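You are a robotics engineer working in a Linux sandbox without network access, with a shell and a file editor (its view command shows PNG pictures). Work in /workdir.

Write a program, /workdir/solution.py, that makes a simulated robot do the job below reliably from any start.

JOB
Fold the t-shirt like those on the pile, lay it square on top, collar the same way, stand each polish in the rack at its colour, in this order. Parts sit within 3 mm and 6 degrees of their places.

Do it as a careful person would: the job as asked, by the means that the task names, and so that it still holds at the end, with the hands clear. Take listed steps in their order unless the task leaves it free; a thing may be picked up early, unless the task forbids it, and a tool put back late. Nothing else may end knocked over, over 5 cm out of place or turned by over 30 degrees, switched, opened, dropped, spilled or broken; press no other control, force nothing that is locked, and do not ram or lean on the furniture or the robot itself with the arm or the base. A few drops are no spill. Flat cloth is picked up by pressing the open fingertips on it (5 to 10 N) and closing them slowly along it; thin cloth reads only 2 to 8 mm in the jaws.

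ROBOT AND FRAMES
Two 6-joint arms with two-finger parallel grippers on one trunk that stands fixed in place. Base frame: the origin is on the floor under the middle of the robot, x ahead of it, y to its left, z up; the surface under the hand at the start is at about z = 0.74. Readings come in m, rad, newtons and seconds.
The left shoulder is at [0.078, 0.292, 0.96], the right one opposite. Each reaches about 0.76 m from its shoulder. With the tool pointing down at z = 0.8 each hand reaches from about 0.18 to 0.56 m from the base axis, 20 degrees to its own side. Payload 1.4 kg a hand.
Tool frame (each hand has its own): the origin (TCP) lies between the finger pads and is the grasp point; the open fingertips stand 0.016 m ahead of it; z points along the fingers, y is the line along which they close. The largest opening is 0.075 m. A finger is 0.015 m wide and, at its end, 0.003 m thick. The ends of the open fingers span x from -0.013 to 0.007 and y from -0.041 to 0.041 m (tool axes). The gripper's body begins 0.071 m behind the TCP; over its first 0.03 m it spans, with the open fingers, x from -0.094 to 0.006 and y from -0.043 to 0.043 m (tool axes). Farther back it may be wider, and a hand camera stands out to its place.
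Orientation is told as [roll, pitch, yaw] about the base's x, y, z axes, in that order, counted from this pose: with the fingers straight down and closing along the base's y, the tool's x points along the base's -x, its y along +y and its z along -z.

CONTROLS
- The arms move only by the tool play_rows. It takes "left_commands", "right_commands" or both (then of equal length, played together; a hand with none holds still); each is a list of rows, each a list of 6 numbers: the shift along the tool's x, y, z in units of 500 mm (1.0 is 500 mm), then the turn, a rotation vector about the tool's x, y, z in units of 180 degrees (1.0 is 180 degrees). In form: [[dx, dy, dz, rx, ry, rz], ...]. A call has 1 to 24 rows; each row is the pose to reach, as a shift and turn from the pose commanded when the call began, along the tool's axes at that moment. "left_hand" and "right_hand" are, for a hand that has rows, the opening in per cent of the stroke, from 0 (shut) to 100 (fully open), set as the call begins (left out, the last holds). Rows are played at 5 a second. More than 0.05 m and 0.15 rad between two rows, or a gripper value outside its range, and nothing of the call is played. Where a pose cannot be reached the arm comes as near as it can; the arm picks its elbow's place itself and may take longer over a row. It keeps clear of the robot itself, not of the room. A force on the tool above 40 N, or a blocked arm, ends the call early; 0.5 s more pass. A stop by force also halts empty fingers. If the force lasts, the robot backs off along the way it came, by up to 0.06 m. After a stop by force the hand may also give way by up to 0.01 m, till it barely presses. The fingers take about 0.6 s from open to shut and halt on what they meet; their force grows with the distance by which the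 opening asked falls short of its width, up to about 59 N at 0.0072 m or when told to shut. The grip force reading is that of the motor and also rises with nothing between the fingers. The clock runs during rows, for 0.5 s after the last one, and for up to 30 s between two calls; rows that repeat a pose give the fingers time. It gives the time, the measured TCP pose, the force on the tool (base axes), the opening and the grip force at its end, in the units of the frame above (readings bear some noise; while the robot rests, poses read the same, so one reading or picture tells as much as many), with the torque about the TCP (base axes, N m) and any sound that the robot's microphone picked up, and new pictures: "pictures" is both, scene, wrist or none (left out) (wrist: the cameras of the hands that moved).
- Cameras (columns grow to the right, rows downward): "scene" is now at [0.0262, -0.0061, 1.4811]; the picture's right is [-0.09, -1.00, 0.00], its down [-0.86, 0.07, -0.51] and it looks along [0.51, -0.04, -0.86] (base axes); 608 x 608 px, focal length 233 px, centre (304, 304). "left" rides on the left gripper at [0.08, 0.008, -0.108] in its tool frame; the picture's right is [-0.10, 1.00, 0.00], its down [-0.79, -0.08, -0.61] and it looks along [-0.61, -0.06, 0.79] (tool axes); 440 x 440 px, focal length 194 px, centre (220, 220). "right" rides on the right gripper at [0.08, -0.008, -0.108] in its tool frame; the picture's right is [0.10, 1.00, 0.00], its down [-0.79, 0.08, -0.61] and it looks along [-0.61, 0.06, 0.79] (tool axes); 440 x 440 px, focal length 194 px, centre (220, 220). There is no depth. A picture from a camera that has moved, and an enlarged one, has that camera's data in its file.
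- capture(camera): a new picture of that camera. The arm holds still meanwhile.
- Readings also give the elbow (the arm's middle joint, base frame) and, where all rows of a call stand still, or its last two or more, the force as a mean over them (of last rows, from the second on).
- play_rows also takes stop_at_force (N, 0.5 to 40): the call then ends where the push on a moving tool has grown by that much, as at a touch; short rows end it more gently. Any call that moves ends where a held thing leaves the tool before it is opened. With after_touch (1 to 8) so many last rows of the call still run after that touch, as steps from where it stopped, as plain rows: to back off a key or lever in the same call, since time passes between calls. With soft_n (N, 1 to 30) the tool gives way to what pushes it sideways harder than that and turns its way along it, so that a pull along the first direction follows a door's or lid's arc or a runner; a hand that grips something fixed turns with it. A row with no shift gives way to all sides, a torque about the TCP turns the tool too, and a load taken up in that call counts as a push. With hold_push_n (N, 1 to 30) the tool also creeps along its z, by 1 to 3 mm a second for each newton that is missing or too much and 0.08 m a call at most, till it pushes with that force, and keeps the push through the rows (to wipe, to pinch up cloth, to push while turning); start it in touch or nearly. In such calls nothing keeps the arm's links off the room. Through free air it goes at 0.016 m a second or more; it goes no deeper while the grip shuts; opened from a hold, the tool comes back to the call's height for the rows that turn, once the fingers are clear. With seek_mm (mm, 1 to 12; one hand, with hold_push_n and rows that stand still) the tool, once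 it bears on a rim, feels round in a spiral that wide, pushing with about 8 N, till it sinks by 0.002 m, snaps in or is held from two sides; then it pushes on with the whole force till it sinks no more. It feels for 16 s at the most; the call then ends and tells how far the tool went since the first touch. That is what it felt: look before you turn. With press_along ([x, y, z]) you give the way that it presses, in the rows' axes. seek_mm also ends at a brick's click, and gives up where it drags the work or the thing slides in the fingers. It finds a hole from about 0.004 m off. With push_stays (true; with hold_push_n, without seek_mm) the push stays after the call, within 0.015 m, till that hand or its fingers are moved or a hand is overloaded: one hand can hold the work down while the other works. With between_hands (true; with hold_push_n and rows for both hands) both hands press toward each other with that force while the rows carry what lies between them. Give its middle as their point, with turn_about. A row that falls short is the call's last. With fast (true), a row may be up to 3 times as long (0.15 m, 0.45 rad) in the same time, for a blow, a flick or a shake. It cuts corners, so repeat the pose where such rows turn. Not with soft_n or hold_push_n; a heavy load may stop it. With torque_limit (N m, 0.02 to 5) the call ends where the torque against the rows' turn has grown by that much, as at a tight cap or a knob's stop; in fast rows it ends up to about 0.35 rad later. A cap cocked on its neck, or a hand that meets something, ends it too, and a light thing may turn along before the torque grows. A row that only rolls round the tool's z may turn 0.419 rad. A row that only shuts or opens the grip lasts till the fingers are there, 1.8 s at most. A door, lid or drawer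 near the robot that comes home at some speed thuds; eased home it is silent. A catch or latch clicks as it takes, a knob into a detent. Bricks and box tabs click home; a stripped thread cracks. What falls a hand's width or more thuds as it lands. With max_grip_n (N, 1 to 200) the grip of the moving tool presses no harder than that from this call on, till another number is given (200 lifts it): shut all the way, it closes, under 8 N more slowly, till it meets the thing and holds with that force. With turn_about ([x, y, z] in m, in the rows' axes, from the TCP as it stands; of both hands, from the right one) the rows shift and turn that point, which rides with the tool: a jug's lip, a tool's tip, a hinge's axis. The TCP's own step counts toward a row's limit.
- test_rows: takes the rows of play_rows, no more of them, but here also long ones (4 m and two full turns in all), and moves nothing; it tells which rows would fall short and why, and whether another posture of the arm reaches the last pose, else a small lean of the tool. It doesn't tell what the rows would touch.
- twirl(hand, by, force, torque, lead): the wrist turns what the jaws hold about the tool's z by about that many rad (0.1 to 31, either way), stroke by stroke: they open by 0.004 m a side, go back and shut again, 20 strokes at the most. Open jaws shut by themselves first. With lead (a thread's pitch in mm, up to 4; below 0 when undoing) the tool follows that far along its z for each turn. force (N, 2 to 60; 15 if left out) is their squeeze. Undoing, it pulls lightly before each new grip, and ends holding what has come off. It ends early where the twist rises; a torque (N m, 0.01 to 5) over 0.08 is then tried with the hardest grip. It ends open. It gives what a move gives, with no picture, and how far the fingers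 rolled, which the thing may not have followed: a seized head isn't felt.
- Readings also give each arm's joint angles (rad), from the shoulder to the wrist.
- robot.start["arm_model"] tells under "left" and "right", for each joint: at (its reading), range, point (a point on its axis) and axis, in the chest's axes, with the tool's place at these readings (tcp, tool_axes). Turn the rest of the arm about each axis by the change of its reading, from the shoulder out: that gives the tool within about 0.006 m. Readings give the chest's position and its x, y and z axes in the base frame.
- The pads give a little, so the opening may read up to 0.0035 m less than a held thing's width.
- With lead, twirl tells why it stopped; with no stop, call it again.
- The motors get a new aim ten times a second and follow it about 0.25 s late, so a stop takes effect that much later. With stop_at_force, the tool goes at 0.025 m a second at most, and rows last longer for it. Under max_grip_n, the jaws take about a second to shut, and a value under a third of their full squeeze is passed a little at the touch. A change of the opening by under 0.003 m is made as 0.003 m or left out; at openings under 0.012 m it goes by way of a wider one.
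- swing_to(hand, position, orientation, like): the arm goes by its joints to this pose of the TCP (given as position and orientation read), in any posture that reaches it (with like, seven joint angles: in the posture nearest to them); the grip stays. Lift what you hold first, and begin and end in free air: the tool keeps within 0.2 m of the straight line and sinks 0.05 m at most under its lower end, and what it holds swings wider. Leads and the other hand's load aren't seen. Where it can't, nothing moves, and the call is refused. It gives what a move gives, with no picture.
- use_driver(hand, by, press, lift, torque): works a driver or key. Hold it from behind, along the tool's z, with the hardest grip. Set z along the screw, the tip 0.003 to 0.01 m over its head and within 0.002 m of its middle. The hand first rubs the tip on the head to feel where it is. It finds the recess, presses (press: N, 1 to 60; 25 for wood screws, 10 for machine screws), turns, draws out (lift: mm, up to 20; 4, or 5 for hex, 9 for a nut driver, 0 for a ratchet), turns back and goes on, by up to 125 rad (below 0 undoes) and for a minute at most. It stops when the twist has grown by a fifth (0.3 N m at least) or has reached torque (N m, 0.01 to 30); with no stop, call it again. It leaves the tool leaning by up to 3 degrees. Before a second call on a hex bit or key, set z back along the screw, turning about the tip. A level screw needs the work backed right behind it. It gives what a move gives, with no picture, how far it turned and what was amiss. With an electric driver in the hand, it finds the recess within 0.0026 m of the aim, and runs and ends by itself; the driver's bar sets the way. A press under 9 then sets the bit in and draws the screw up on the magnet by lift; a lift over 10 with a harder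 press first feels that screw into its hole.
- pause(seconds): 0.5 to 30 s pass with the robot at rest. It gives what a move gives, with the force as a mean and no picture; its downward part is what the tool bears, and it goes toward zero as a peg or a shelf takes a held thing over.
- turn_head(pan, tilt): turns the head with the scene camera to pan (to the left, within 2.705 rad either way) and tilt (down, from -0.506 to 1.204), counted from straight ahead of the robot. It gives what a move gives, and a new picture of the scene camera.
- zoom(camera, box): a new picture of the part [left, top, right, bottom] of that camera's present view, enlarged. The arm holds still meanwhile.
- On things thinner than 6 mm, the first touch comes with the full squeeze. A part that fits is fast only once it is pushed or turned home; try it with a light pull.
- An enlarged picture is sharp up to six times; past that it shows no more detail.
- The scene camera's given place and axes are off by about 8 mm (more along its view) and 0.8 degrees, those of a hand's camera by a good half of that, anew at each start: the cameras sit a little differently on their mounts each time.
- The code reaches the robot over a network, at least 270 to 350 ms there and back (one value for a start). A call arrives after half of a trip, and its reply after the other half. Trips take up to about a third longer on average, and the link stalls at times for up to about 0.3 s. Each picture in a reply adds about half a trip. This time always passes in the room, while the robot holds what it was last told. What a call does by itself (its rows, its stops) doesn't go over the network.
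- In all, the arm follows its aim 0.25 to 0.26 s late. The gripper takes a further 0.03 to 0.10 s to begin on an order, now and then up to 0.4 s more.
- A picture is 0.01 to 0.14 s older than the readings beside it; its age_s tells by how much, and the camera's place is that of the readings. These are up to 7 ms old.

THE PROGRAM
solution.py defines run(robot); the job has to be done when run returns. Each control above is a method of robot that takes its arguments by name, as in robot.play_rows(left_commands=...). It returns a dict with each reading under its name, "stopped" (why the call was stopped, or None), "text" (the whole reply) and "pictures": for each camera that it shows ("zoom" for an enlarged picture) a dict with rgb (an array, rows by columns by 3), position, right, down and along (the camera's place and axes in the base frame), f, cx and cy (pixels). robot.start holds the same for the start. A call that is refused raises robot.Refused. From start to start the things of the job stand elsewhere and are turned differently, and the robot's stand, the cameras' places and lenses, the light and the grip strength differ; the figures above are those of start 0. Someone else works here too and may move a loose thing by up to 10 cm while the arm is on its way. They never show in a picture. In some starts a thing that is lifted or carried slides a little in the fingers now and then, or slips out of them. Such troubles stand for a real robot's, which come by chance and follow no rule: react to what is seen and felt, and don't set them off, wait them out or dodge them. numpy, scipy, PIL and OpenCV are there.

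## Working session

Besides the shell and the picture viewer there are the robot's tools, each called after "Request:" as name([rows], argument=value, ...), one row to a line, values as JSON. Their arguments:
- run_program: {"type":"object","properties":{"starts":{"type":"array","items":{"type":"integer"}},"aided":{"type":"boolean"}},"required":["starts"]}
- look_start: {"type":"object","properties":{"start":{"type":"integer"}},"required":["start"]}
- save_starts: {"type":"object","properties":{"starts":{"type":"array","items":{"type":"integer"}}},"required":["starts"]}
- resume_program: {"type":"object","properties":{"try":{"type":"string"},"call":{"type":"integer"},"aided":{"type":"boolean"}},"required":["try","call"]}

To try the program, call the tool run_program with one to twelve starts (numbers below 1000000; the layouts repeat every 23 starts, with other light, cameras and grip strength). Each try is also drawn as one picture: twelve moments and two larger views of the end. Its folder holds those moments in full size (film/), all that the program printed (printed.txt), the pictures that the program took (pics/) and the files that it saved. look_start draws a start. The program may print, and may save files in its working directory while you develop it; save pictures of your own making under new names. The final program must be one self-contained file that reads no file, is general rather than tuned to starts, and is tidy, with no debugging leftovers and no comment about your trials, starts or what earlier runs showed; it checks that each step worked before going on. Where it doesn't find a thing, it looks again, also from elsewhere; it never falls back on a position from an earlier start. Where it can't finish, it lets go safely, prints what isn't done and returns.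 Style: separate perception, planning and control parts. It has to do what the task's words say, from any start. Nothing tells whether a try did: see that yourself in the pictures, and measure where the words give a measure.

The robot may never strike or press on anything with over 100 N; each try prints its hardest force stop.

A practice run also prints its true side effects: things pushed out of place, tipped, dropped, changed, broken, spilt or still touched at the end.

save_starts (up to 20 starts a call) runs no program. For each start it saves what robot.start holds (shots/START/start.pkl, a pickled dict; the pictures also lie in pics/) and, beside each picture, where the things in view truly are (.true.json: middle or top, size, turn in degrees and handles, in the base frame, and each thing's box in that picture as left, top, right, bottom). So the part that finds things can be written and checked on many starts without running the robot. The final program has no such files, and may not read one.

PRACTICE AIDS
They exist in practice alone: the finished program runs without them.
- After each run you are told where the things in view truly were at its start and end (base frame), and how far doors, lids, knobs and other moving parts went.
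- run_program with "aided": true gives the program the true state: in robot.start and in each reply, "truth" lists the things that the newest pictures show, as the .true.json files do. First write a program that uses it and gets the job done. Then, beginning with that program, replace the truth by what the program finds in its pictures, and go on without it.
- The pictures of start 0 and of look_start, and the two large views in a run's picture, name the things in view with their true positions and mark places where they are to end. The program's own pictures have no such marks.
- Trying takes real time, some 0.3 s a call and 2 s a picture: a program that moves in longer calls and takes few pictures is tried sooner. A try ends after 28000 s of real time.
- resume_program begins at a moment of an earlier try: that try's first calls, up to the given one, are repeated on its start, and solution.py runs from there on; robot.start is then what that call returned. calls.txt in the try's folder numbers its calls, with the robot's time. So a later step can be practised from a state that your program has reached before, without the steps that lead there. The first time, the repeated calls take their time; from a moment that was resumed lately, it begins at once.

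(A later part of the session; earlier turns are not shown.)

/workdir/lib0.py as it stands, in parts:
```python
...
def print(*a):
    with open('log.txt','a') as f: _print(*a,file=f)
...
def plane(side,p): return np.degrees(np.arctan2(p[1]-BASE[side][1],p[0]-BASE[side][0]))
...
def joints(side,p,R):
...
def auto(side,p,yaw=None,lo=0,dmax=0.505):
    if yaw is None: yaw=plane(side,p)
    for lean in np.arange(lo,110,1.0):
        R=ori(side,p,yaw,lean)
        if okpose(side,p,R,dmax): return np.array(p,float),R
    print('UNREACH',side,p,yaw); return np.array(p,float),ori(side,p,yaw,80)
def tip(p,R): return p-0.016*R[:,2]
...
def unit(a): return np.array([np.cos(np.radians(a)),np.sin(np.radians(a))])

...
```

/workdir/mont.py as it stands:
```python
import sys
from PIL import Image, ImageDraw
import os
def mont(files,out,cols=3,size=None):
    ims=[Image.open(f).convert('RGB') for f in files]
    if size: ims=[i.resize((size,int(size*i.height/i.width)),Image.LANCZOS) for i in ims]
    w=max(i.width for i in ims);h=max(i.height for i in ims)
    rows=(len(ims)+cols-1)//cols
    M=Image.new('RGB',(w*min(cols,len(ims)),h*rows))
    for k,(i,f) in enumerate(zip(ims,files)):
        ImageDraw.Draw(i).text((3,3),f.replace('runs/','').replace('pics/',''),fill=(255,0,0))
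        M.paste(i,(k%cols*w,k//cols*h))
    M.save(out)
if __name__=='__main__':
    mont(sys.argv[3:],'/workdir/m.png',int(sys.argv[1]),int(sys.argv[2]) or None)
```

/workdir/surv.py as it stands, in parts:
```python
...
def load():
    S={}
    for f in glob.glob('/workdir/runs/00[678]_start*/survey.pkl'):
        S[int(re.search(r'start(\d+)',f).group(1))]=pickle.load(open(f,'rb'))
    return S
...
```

```bash
cd /workdir; cat runs/013_start0/log.txt | cut -c1-330; for s in 23 46 69 47 70; do echo; grep -E "^V| pinch | lay2 |TEXT|RESY|UNR" runs/013_start$s/log.txt | grep -v "pressed\|pushes"| cut -c1-200; done; python3 mont.py 3 600 $(for s in 0 23 46 69 47 70; do echo runs/013_start$s/b_end.png; done)
```

```text
V 0
   5.3 wait r p [ 0.501  -0.5206  0.9002] err [ 1.  -0.6  0.2] rot [-0.2 -0.2  0.1] F [-9.6, 4.6, -0.7] gap 0.0749 0.0 
   9.0 above l p [ 0.272  -0.238   0.8115] err [-1.2  2.5  3.4] rot [-0.1  0.2  0.3] F [-4.7, 10.2, 1.0] gap 0.0499 0.0 
  10.4 down l p [ 0.2701 -0.2415  0.7704] err [-3.1 -1.   2.3] rot [-0.4  0.1  0. ] F [-0.2, 1.3, 1.3] gap 0.0499 0.0 
  12.9 press l p [ 0.2725 -0.2469  0.7571] err [ -0.7  -6.4 -11. ] rot [-1.7 -0.5  0.1] F [0.2, -0.4, 3.7] gap 0.0499 0.5 
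  16.6 pinch l p [ 0.2787 -0.2609  0.755 ] err [  5.5 -20.4 -13.1] rot [-4.8 -2.3  0.1] F [0.8, -0.8, 5.7] gap 0.0014 58.9 
  17.9 up l p [ 0.2789 -0.2284  0.7624] err [ -4.3   2.1 -55.7] rot [ 0.4 -0.2  0.1] F [4.1, -11.8, -2.9] gap 0.0014 59.3 
    RESYNC left
  19.8 aside l p [ 0.3325 -0.1246  0.8066] err [ 0.8 -3.8  2.7] rot [-0.   0.4 -0.2] F [2.9, -5.2, -2.1] gap 0.0014 59.0 
{'name': 'green t-shirt', 'centre': [0.508, -0.146, 0.744], 'corners': [[0.253, -0.251, 0.745], [0.701, -0.313, 0.741], [0.611, 0.131, 0.743], [0.239, 0.014, 0.742]], 'top_z': 0.802, 'own_corners': [[0.239, 0.014, 0.742], [0.296, -0.184, 0.764], [0.635, -0.42, 0.742], [0.622, 0.125, 0.742]], 'lies_open': 0.96, 'neck': [0.731, -0
  22.9 above r p [ 0.6802 -0.2518  0.8096] err [-2.9  2.4  2.3] rot [ 0.1 -0.2 -0.1] F [-15.2, -1.3, 1.4] gap 0.0499 0.1 
  24.3 down r p [ 0.6823 -0.2509  0.7709] err [-0.8  3.3  3.6] rot [ 0.1 -0.2 -0. ] F [-6.4, 0.5, 1.4] gap 0.0499 0.0 
  26.8 press r p [ 0.6912 -0.2501  0.7645] err [ 8.1  4.1 -2.8] rot [ 0.4 -2.2  0. ] F [-15.1, -0.8, 6.1] gap 0.0499 0.1 
  32.6 pinch r p [ 0.7115 -0.2478  0.7633] err [28.4  6.4 -4. ] rot [ 0.9 -7.3  0.2] F [-0.3, -0.1, 8.6] gap 0.0038 20.9 
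  34.0 up r p [ 0.6574 -0.251   0.7589] err [  4.3   3.2 -58.4] rot [ 0.2 -0.8  0.2] F [13.1, 1.4, -0.6] gap 0.0038 20.4 
    RESYNC right
  38.1 lift l p [ 0.3042 -0.1014  1.1502] err [ 1.9 -1.5  2.9] rot [-0.2  1.3  0.3] F [-3.2, 6.5, -8.2] gap 0.0014 59.2 
  38.1 lift r p [ 0.6244 -0.3357  1.1377] err [-0.5  3.7 -5.5] rot [-0.5  2.5  0.3] F [-11.6, 1.2, -8.7] gap 0.0038 19.6 
  40.6 lay1 l p [ 0.367  -0.0195  1.0478] err [-36.  -48.5  71.8] rot [-9.9 -8.4  0.2] F [2.5, -2.8, 3.3] gap 0.0014 58.5 
  40.6 lay1 r p [ 0.6846 -0.2503  1.031 ] err [-36.6 -45.2  62.5] rot [-3.8  3.8 -1.8] F [11.6, -0.4, 4.0] gap 0.0038 19.5 
    TEXT ['left hand out of reach, approached as far as the arm can: row 7 (row 7: joint 4 at its end (1 is at the shoulder); short by 0.008 m and 0.035 rad)']
    RESYNC left
    RESYNC right
  44.0 lay2 l p [ 0.2784 -0.1465  0.7696] err [-1.6  0.3  1.6] rot [-0.8 -0.  -0.4] F [4.0, -8.2, -1.1] gap 0.0014 58.8 
  44.0 lay2 r p [ 0.6128 -0.3812  0.7649] err [11.1  4.2  1.7] rot [ 0.2 -1.3  0.2] F [0.3, 1.3, 2.3] gap 0.0036 19.9 
  45.4 open l p [ 0.2762 -0.1441  0.7647] err [-3.8  2.7 -3.3] rot [ 0.1  0.5 -0.5] F [-0.4, 2.1, 0.7] gap 0.0264 0.1 
  45.4 open r p [ 0.6154 -0.3795  0.7691] err [13.7  5.9  5.9] rot [ 0.9 -1.8  0.6] F [1.9, -1.6, -0.4] gap 0.0266 0.1 
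  47.9 away l p [ 0.2745 -0.0956  0.8792] err [-5.5  1.2 -8.8] rot [ 0.3  0.6 -0.8] F [-1.7, 4.9, -0.4] gap 0.0264 0.0 
  47.9 away r p [ 0.5755 -0.4158  0.8764] err [ 3.8 -0.4 -6.8] rot [ 0.4 -0.5 -0.3] F [-15.1, 3.7, -3.1] gap 0.0266 0.0 
  53.2 park l p [0.2041 0.5647 0.981 ] err [4.1 4.7 1. ] rot [ 0.6  1.  -0.4] F [2.3, 1.2, 0.5] gap 0.0264 0.1 
  53.2 park r p [ 0.125  -0.5824  0.9906] err [ 5.  -2.4 -9.4] rot [ 0.1 -0.4  0.1] F [1.1, -2.4, 0.9] gap 0.0266 0.1 
   truth {'centre': [0.539, -0.206, 0.75], 'top_z': 0.776, 'own_corners': [[0.346, -0.066, 0.742], [0.3, -0.16, 0.742], [0.671, -0.249, 0.754], [0.618, -0.254, 0.741]], 'lies_open': 0.52, 'neck': [0.682, -0.326, 0.743]}

V 1
  17.4 pinch l p [ 0.2816 -0.2616  0.7543] err [  8.4 -21.1 -13.8] rot [-5.1 -2.2 -0.1] F [-1.4, 4.6, 7.1] gap 0.0015 59.1 
    RESYNC left
  33.6 pinch r p [ 0.7135 -0.2506  0.7635] err [30.4  2.6 -3.8] rot [ 0.9 -7.6  0.3] F [1.8, 1.1, 7.7] gap 0.0036 19.9 
    RESYNC right
    TEXT ['left hand out of reach, approached as far as the arm can: row 8 (row 8: joint 4 at its end (1 is at the shoulder); short by 0.019 m and 0.052 rad)']
    RESYNC left
    RESYNC right
  45.2 lay2 l p [ 0.2794 -0.141   0.7701] err [-0.6  5.8  2.1] rot [0.3 0.3 0. ] F [-4.8, 10.9, 0.8] gap 0.0015 58.7 
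  45.2 lay2 r p [ 0.6137 -0.3802  0.7677] err [8.2 8.  4.6] rot [ 0.3 -1.5  0.2] F [-9.6, 4.6, 3.9] gap 0.0036 19.9 

V 2
  20.8 pinch l p [ 0.2814 -0.2624  0.7548] err [  8.2 -21.9 -13.3] rot [-4.9 -2.  -0.1] F [-1.0, 3.7, 7.8] gap 0.0023 59.0 
    RESYNC left
  36.4 pinch r p [ 0.7092 -0.2516  0.7629] err [31.9  6.5 -4.5] rot [ 1.1 -7.6  0.2] F [-9.5, -0.9, 10.2] gap 0.0039 18.1 
    RESYNC right
    TEXT ['left hand out of reach, approached as far as the arm can: row 4 (row 4: joint 4 at its end (1 is at the shoulder); short by 0.018 m and 0.07 rad)']
    RESYNC left
    RESYNC right
  46.1 lay2 l p [ 0.2801 -0.1586  0.7731] err [-1.2  3.   5.2] rot [-0.1 -0.2 -0.4] F [-5.3, 12.7, 1.0] gap 0.002 58.2 
  46.1 lay2 r p [ 0.641  -0.3319  0.766 ] err [7.3 6.8 3.6] rot [ 0.3 -1.4  0.2] F [-5.6, 1.3, 2.6] gap 0.0039 19.2 

V 3
  21.5 pinch l p [ 0.2828 -0.2605  0.7543] err [  9.6 -20.  -13.8] rot [-5.  -2.3  0.1] F [-1.4, 3.2, 7.0] gap 0.002 58.8 
    RESYNC left
  35.5 pinch r p [ 0.694  -0.2563  0.7634] err [20.5  3.8 -4.2] rot [ 1.  -5.5  0.3] F [-0.3, 0.8, 7.8] gap 0.0042 59.2 
    TEXT ['left hand out of reach, approached as far as the arm can: row 7 (row 7: joint 4 at its end (1 is at the shoulder); short by 0.019 m and 0.052 rad)']
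    RESYNC left
    RESYNC right
  46.4 lay2 l p [ 0.2791 -0.1457  0.7743] err [-0.9  1.1  6.3] rot [-0.7 -0.2 -0.6] F [4.3, -11.1, -1.2] gap 0.002 59.2 
  46.4 lay2 r p [ 0.6026 -0.3732  0.7668] err [8.7 6.7 3.4] rot [ 0.9 -1.4  0.2] F [1.5, 0.2, 1.6] gap 0.0039 59.3 

V 4
    TEXT ["left hand out of reach, approached as far as the arm can: row 15 (row 15: the arm would meet the robot's body; short by 0.014 m and 0.035 rad)"]
  17.5 pinch l p [ 0.2373 -0.2467  0.7575] err [ 13.2  -5.4 -11.1] rot [-3.2 -1.   1.3] F [-2.5, 8.0, 7.4] gap 0.0025 56.1 
    RESYNC left
  33.8 pinch r p [ 0.6731 -0.2455  0.7586] err [22.1  2.6 -9.8] rot [ 0.5 -5.5  0.1] F [-0.6, 0.0, 9.1] gap 0.0032 16.2 
    RESYNC right
    TEXT ['left hand out of reach, approached as far as the arm can: row 2 (row 2: joint 4 at its end (1 is at the shoulder); short by 0.008 m and 0.035 rad)']
    RESYNC left
    RESYNC right
  45.2 lay2 l p [ 0.2335 -0.1395  0.7815] err [ 3.1  8.1 13.5] rot [-0.2 -0.2 -0.2] F [-1.8, 7.7, 0.4] gap 0.0023 55.6 
  45.2 lay2 r p [ 0.5601 -0.3847  0.765 ] err [5.6 1.7 0.4] rot [ 0.3 -0.4 -0.3] F [0.3, 1.1, 1.1] gap 0.0032 15.8 
    TEXT ["left hand out of reach, approached as far as the arm can: row 14 (row 14: the arm would meet the robot's body; short by 0.014 m and 0.0 rad)"]

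V 5
    TEXT ["left hand out of reach, approached as far as the arm can: row 17 (row 17: the arm would meet the robot's body; short by 0.01 m and 0.017 rad)"]
  17.9 pinch l p [ 0.2361 -0.2521  0.7577] err [ 12.  -10.8 -10.9] rot [-3.8 -1.1  1.1] F [-0.2, 2.1, 7.5] gap 0.0011 55.9 
    RESYNC left
  34.0 pinch r p [ 0.6719 -0.2468  0.7589] err [22.9  1.3 -9.5] rot [ 0.3 -5.5  0. ] F [-6.7, -0.4, 9.4] gap 0.0034 15.3 
    RESYNC right
  44.6 lay2 l p [ 0.233  -0.164   0.7774] err [ 1.2 -1.5  9.4] rot [-0.9 -0.3  0.2] F [-4.9, 14.7, 0.6] gap 0.0008 56.0 
  44.6 lay2 r p [ 0.587  -0.3415  0.765 ] err [-8.   2.2  1.2] rot [-0.3  2.1 -0.1] F [-10.9, 3.6, 2.3] gap 0.0034 14.4 
```

View /workdir/m.png

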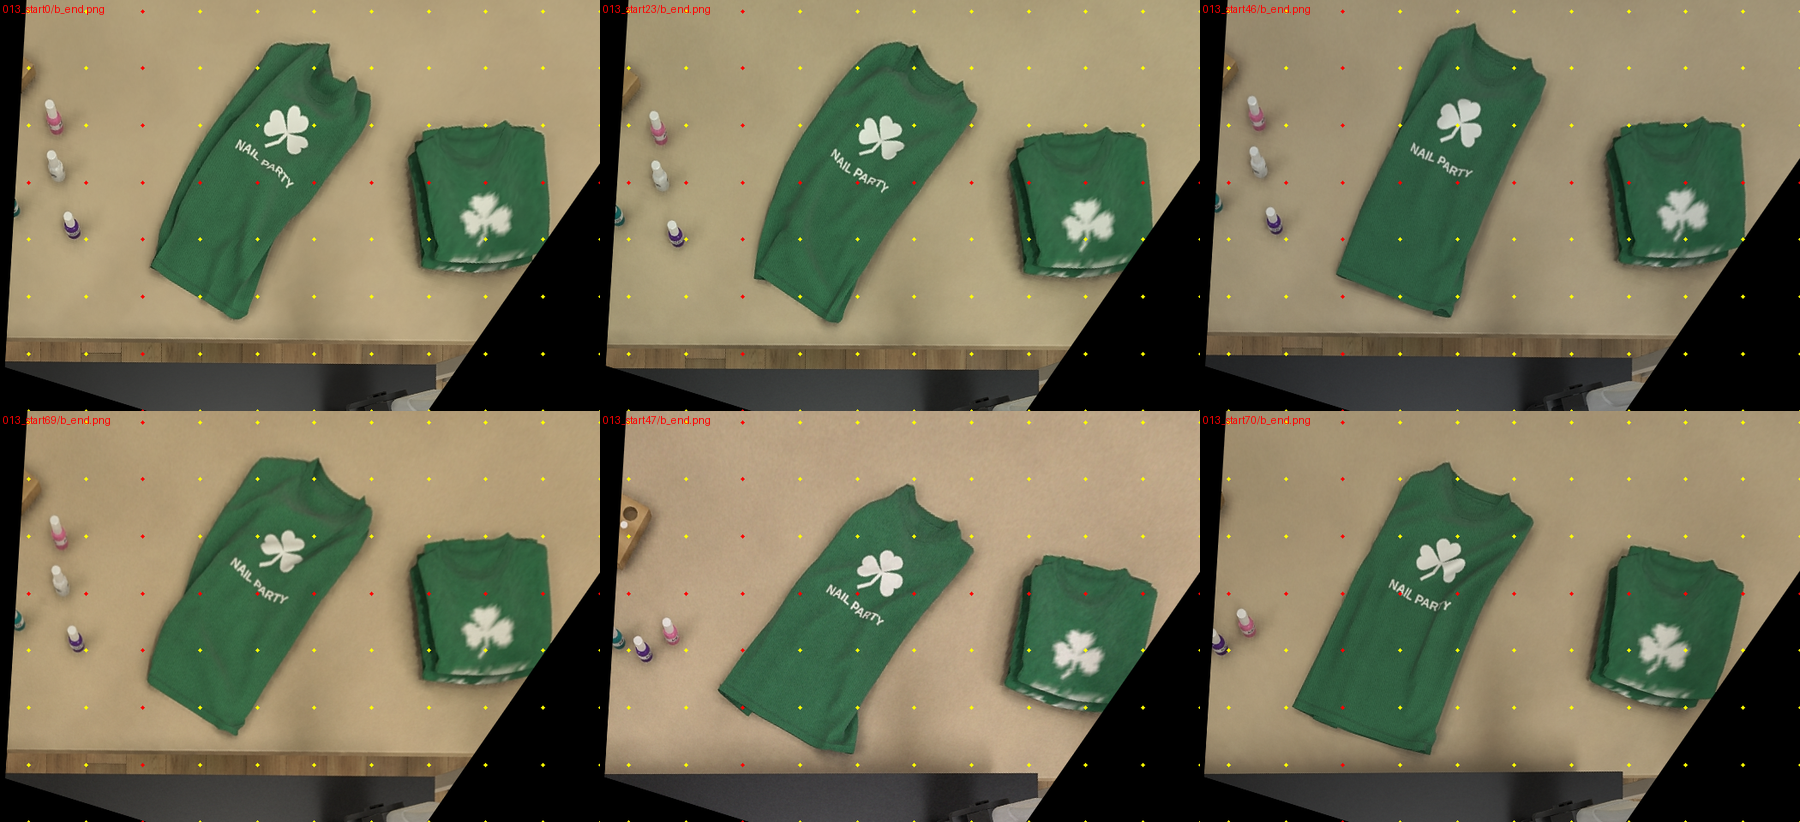

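```bash
cd /workdir; ls runs/013_start0/pics/*.png runs/013_start0/film/; python3 -c "
import pickle
d=pickle.load(open('shots/0/start.pkl','rb'))
for h in ('left','right'): print(d['arm_model'][h]['range'])"
```

```text
runs/013_start0/pics/000_left.png
runs/013_start0/pics/000_right.png
runs/013_start0/pics/000_scene.png
runs/013_start0/pics/001_scene.png
runs/013_start0/pics/007_left.png
runs/013_start0/pics/011_scene.png
runs/013_start0/pics/016_right.png
runs/013_start0/pics/019_scene.png
runs/013_start0/pics/020_scene.png
runs/013_start0/pics/027_zoom.png

runs/013_start0/film/:
00_0s.png
01_1s.png
02_9s.png
03_17s.png
04_20s.png
05_27s.png
06_33s.png
07_38s.png
08_41s.png
09_48s.png
10_53s.png
11_54s.png
[[-2.58309, 3.01942], [-1.53589, 2.05949], [0.0, 0.0], [0.03491, 3.05433], [-1.53589, 1.53589], [0.03491, 3.10669], [-2.05949, 2.05949]]
[[-2.58309, 3.01942], [-1.53589, 2.05949], [0.0, 0.0], [0.03491, 3.05433], [-1.53589, 1.53589], [0.03491, 3.10669], [-2.05949, 2.05949]]
```

View /workdir/runs/013_start0/film.png

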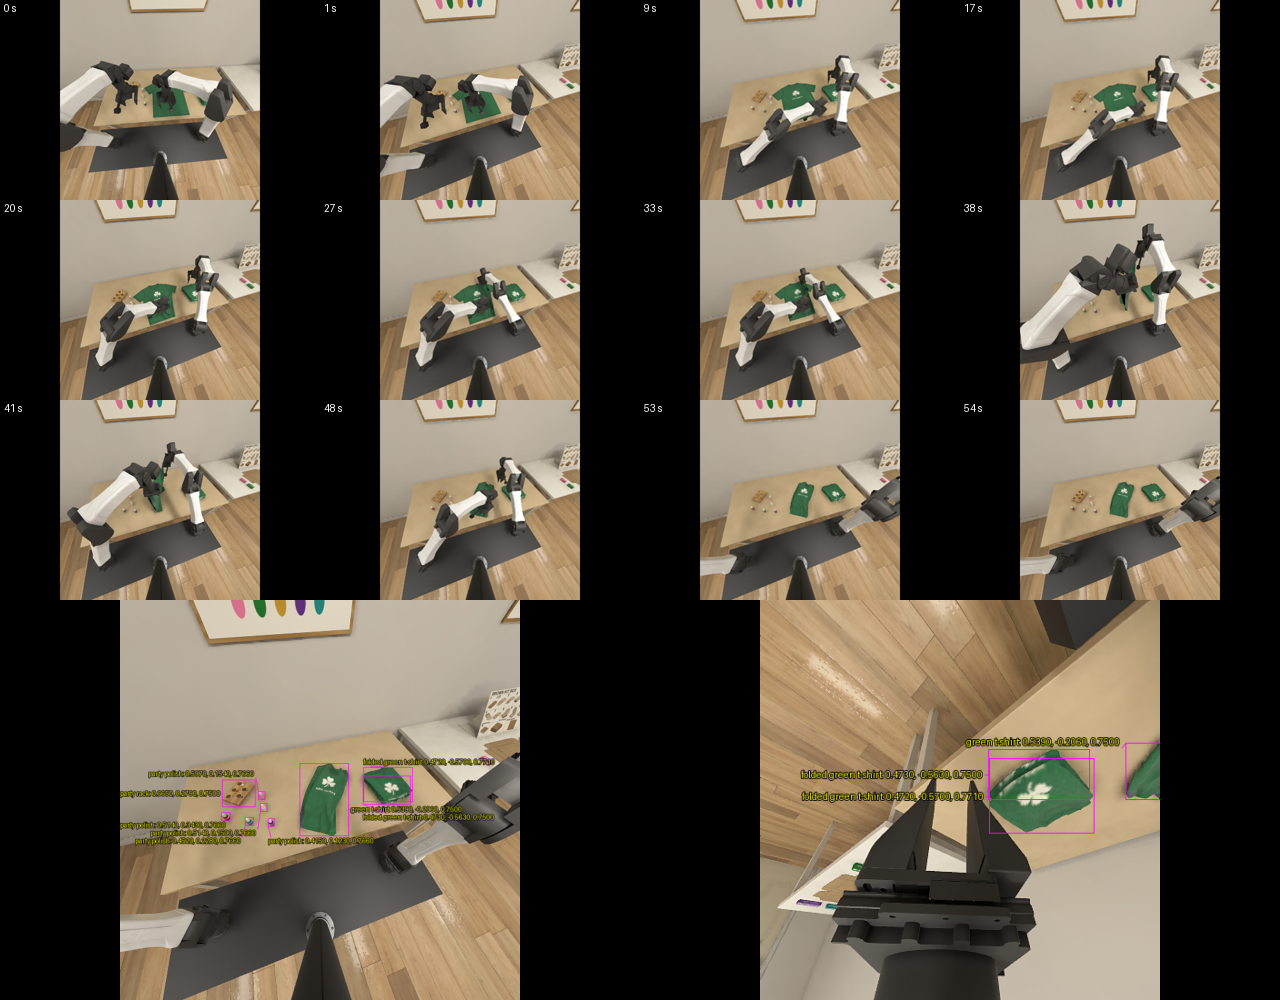

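```bash
cd /workdir; cat > t2.py <<'E'
from lib0 import *
import builtins,kin
pr=builtins.print
x0,c,phi=0.264,-0.14,-35
u=unit(phi); n=unit(phi+90)
Hc=np.array([x0+0.0+0.1075*abs(u[1]),c+0.18-0.1075*u[0]])
yl=plane('left',[0.276,-0.2475])
for t in np.linspace(0,1,9):
    o=0.1075-0.1675*(1-t); z=TZ+0.395-0.175*t
    p,R=auto('left',np.r_[Hc+0.02*u+o*n,z],yl+phi)
    pr(p,np.round(joints('left',p,R),3),np.round(joints('left',tip(p,R),R),3),kin.ik('left',tip(p,R),R))
E
python3 t2.py
```

```text
[ 0.3076 -0.1087  1.135 ] [ 0.502 -1.104  0.482  0.715  1.247  0.05  -0.72 ] [ 0.505 -1.106  0.475  0.667  1.303  0.052 -0.718] (array([ 1.1064,  0.4765,  0.6626,  1.3059,  1.6223, -0.7182]), np.float64(7.958798765426996e-09))
[ 0.3196 -0.0915  1.1131] [ 0.503 -1.065  0.525  0.696  1.329  0.045 -0.754] [ 0.507 -1.067  0.529  0.623  1.397  0.046 -0.753] (array([ 1.0672,  0.5316,  0.618 ,  1.4002,  1.6165, -0.7527]), np.float64(4.5212176428667186e-08))
[ 0.3316 -0.0744  1.0913] [ 0.504 -1.024  0.574  0.672  1.408  0.038 -0.791] [ 0.509 -1.026  0.594  0.571  1.49   0.039 -0.79 ] (array([ 1.0261,  0.5965,  0.5645,  1.4934,  1.6097, -0.7895]), np.float64(2.5207785942931263e-11))
[ 0.3437 -0.0572  1.0694] [ 0.502 -0.983  0.597  0.707  1.438  0.032 -0.83 ] [ 0.508 -0.984  0.619  0.6    1.522  0.033 -0.829] (array([ 0.9841,  0.6217,  0.5944,  1.5254,  1.6037, -0.8285]), np.float64(3.200280985352089e-08))
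[ 0.3557 -0.0401  1.0475] [ 0.497 -0.94   0.598  0.785  1.428  0.028 -0.87 ] [ 0.503 -0.941  0.616  0.689  1.507  0.028 -0.869] (array([ 0.9413,  0.6177,  0.6841,  1.5094,  1.5988, -0.8693]), np.float64(3.162951553902486e-09))
[ 0.3677 -0.0229  1.0256] [ 0.497 -0.895  0.643  0.79   1.465  0.021 -0.913] [ 0.504 -0.896  0.665  0.685  1.548  0.021 -0.912] (array([ 0.8965,  0.6555,  0.703 ,  1.5359,  1.5921, -0.9124]), np.float64(0.0009283945997874421))
[ 0.3797 -0.0058  1.0038] [ 0.494 -0.85   0.67   0.83   1.467  0.015 -0.957] [ 0.501 -0.851  0.691  0.728  1.549  0.015 -0.956] (array([ 0.8511,  0.681 ,  0.7466,  1.5359,  1.5864, -0.9566]), np.float64(0.0010416350382132715))
[0.3917 0.0114 0.9819] [ 0.489 -0.805  0.684  0.895  1.441  0.011 -1.002] [ 0.496 -0.805  0.7    0.803  1.517  0.011 -1.002] (array([ 0.8051,  0.7015,  0.7989,  1.5195,  1.5816, -1.0014]), np.float64(3.8266152285255807e-07))
[0.4037 0.0285 0.96  ] [ 0.489 -0.757  0.737  0.894  1.459  0.005 -1.049] [ 0.496 -0.758  0.755  0.798  1.536  0.005 -1.048] (array([ 0.7579,  0.7543,  0.7984,  1.5359,  1.5755, -1.0483]), np.float64(0.00021172307676057848))
```

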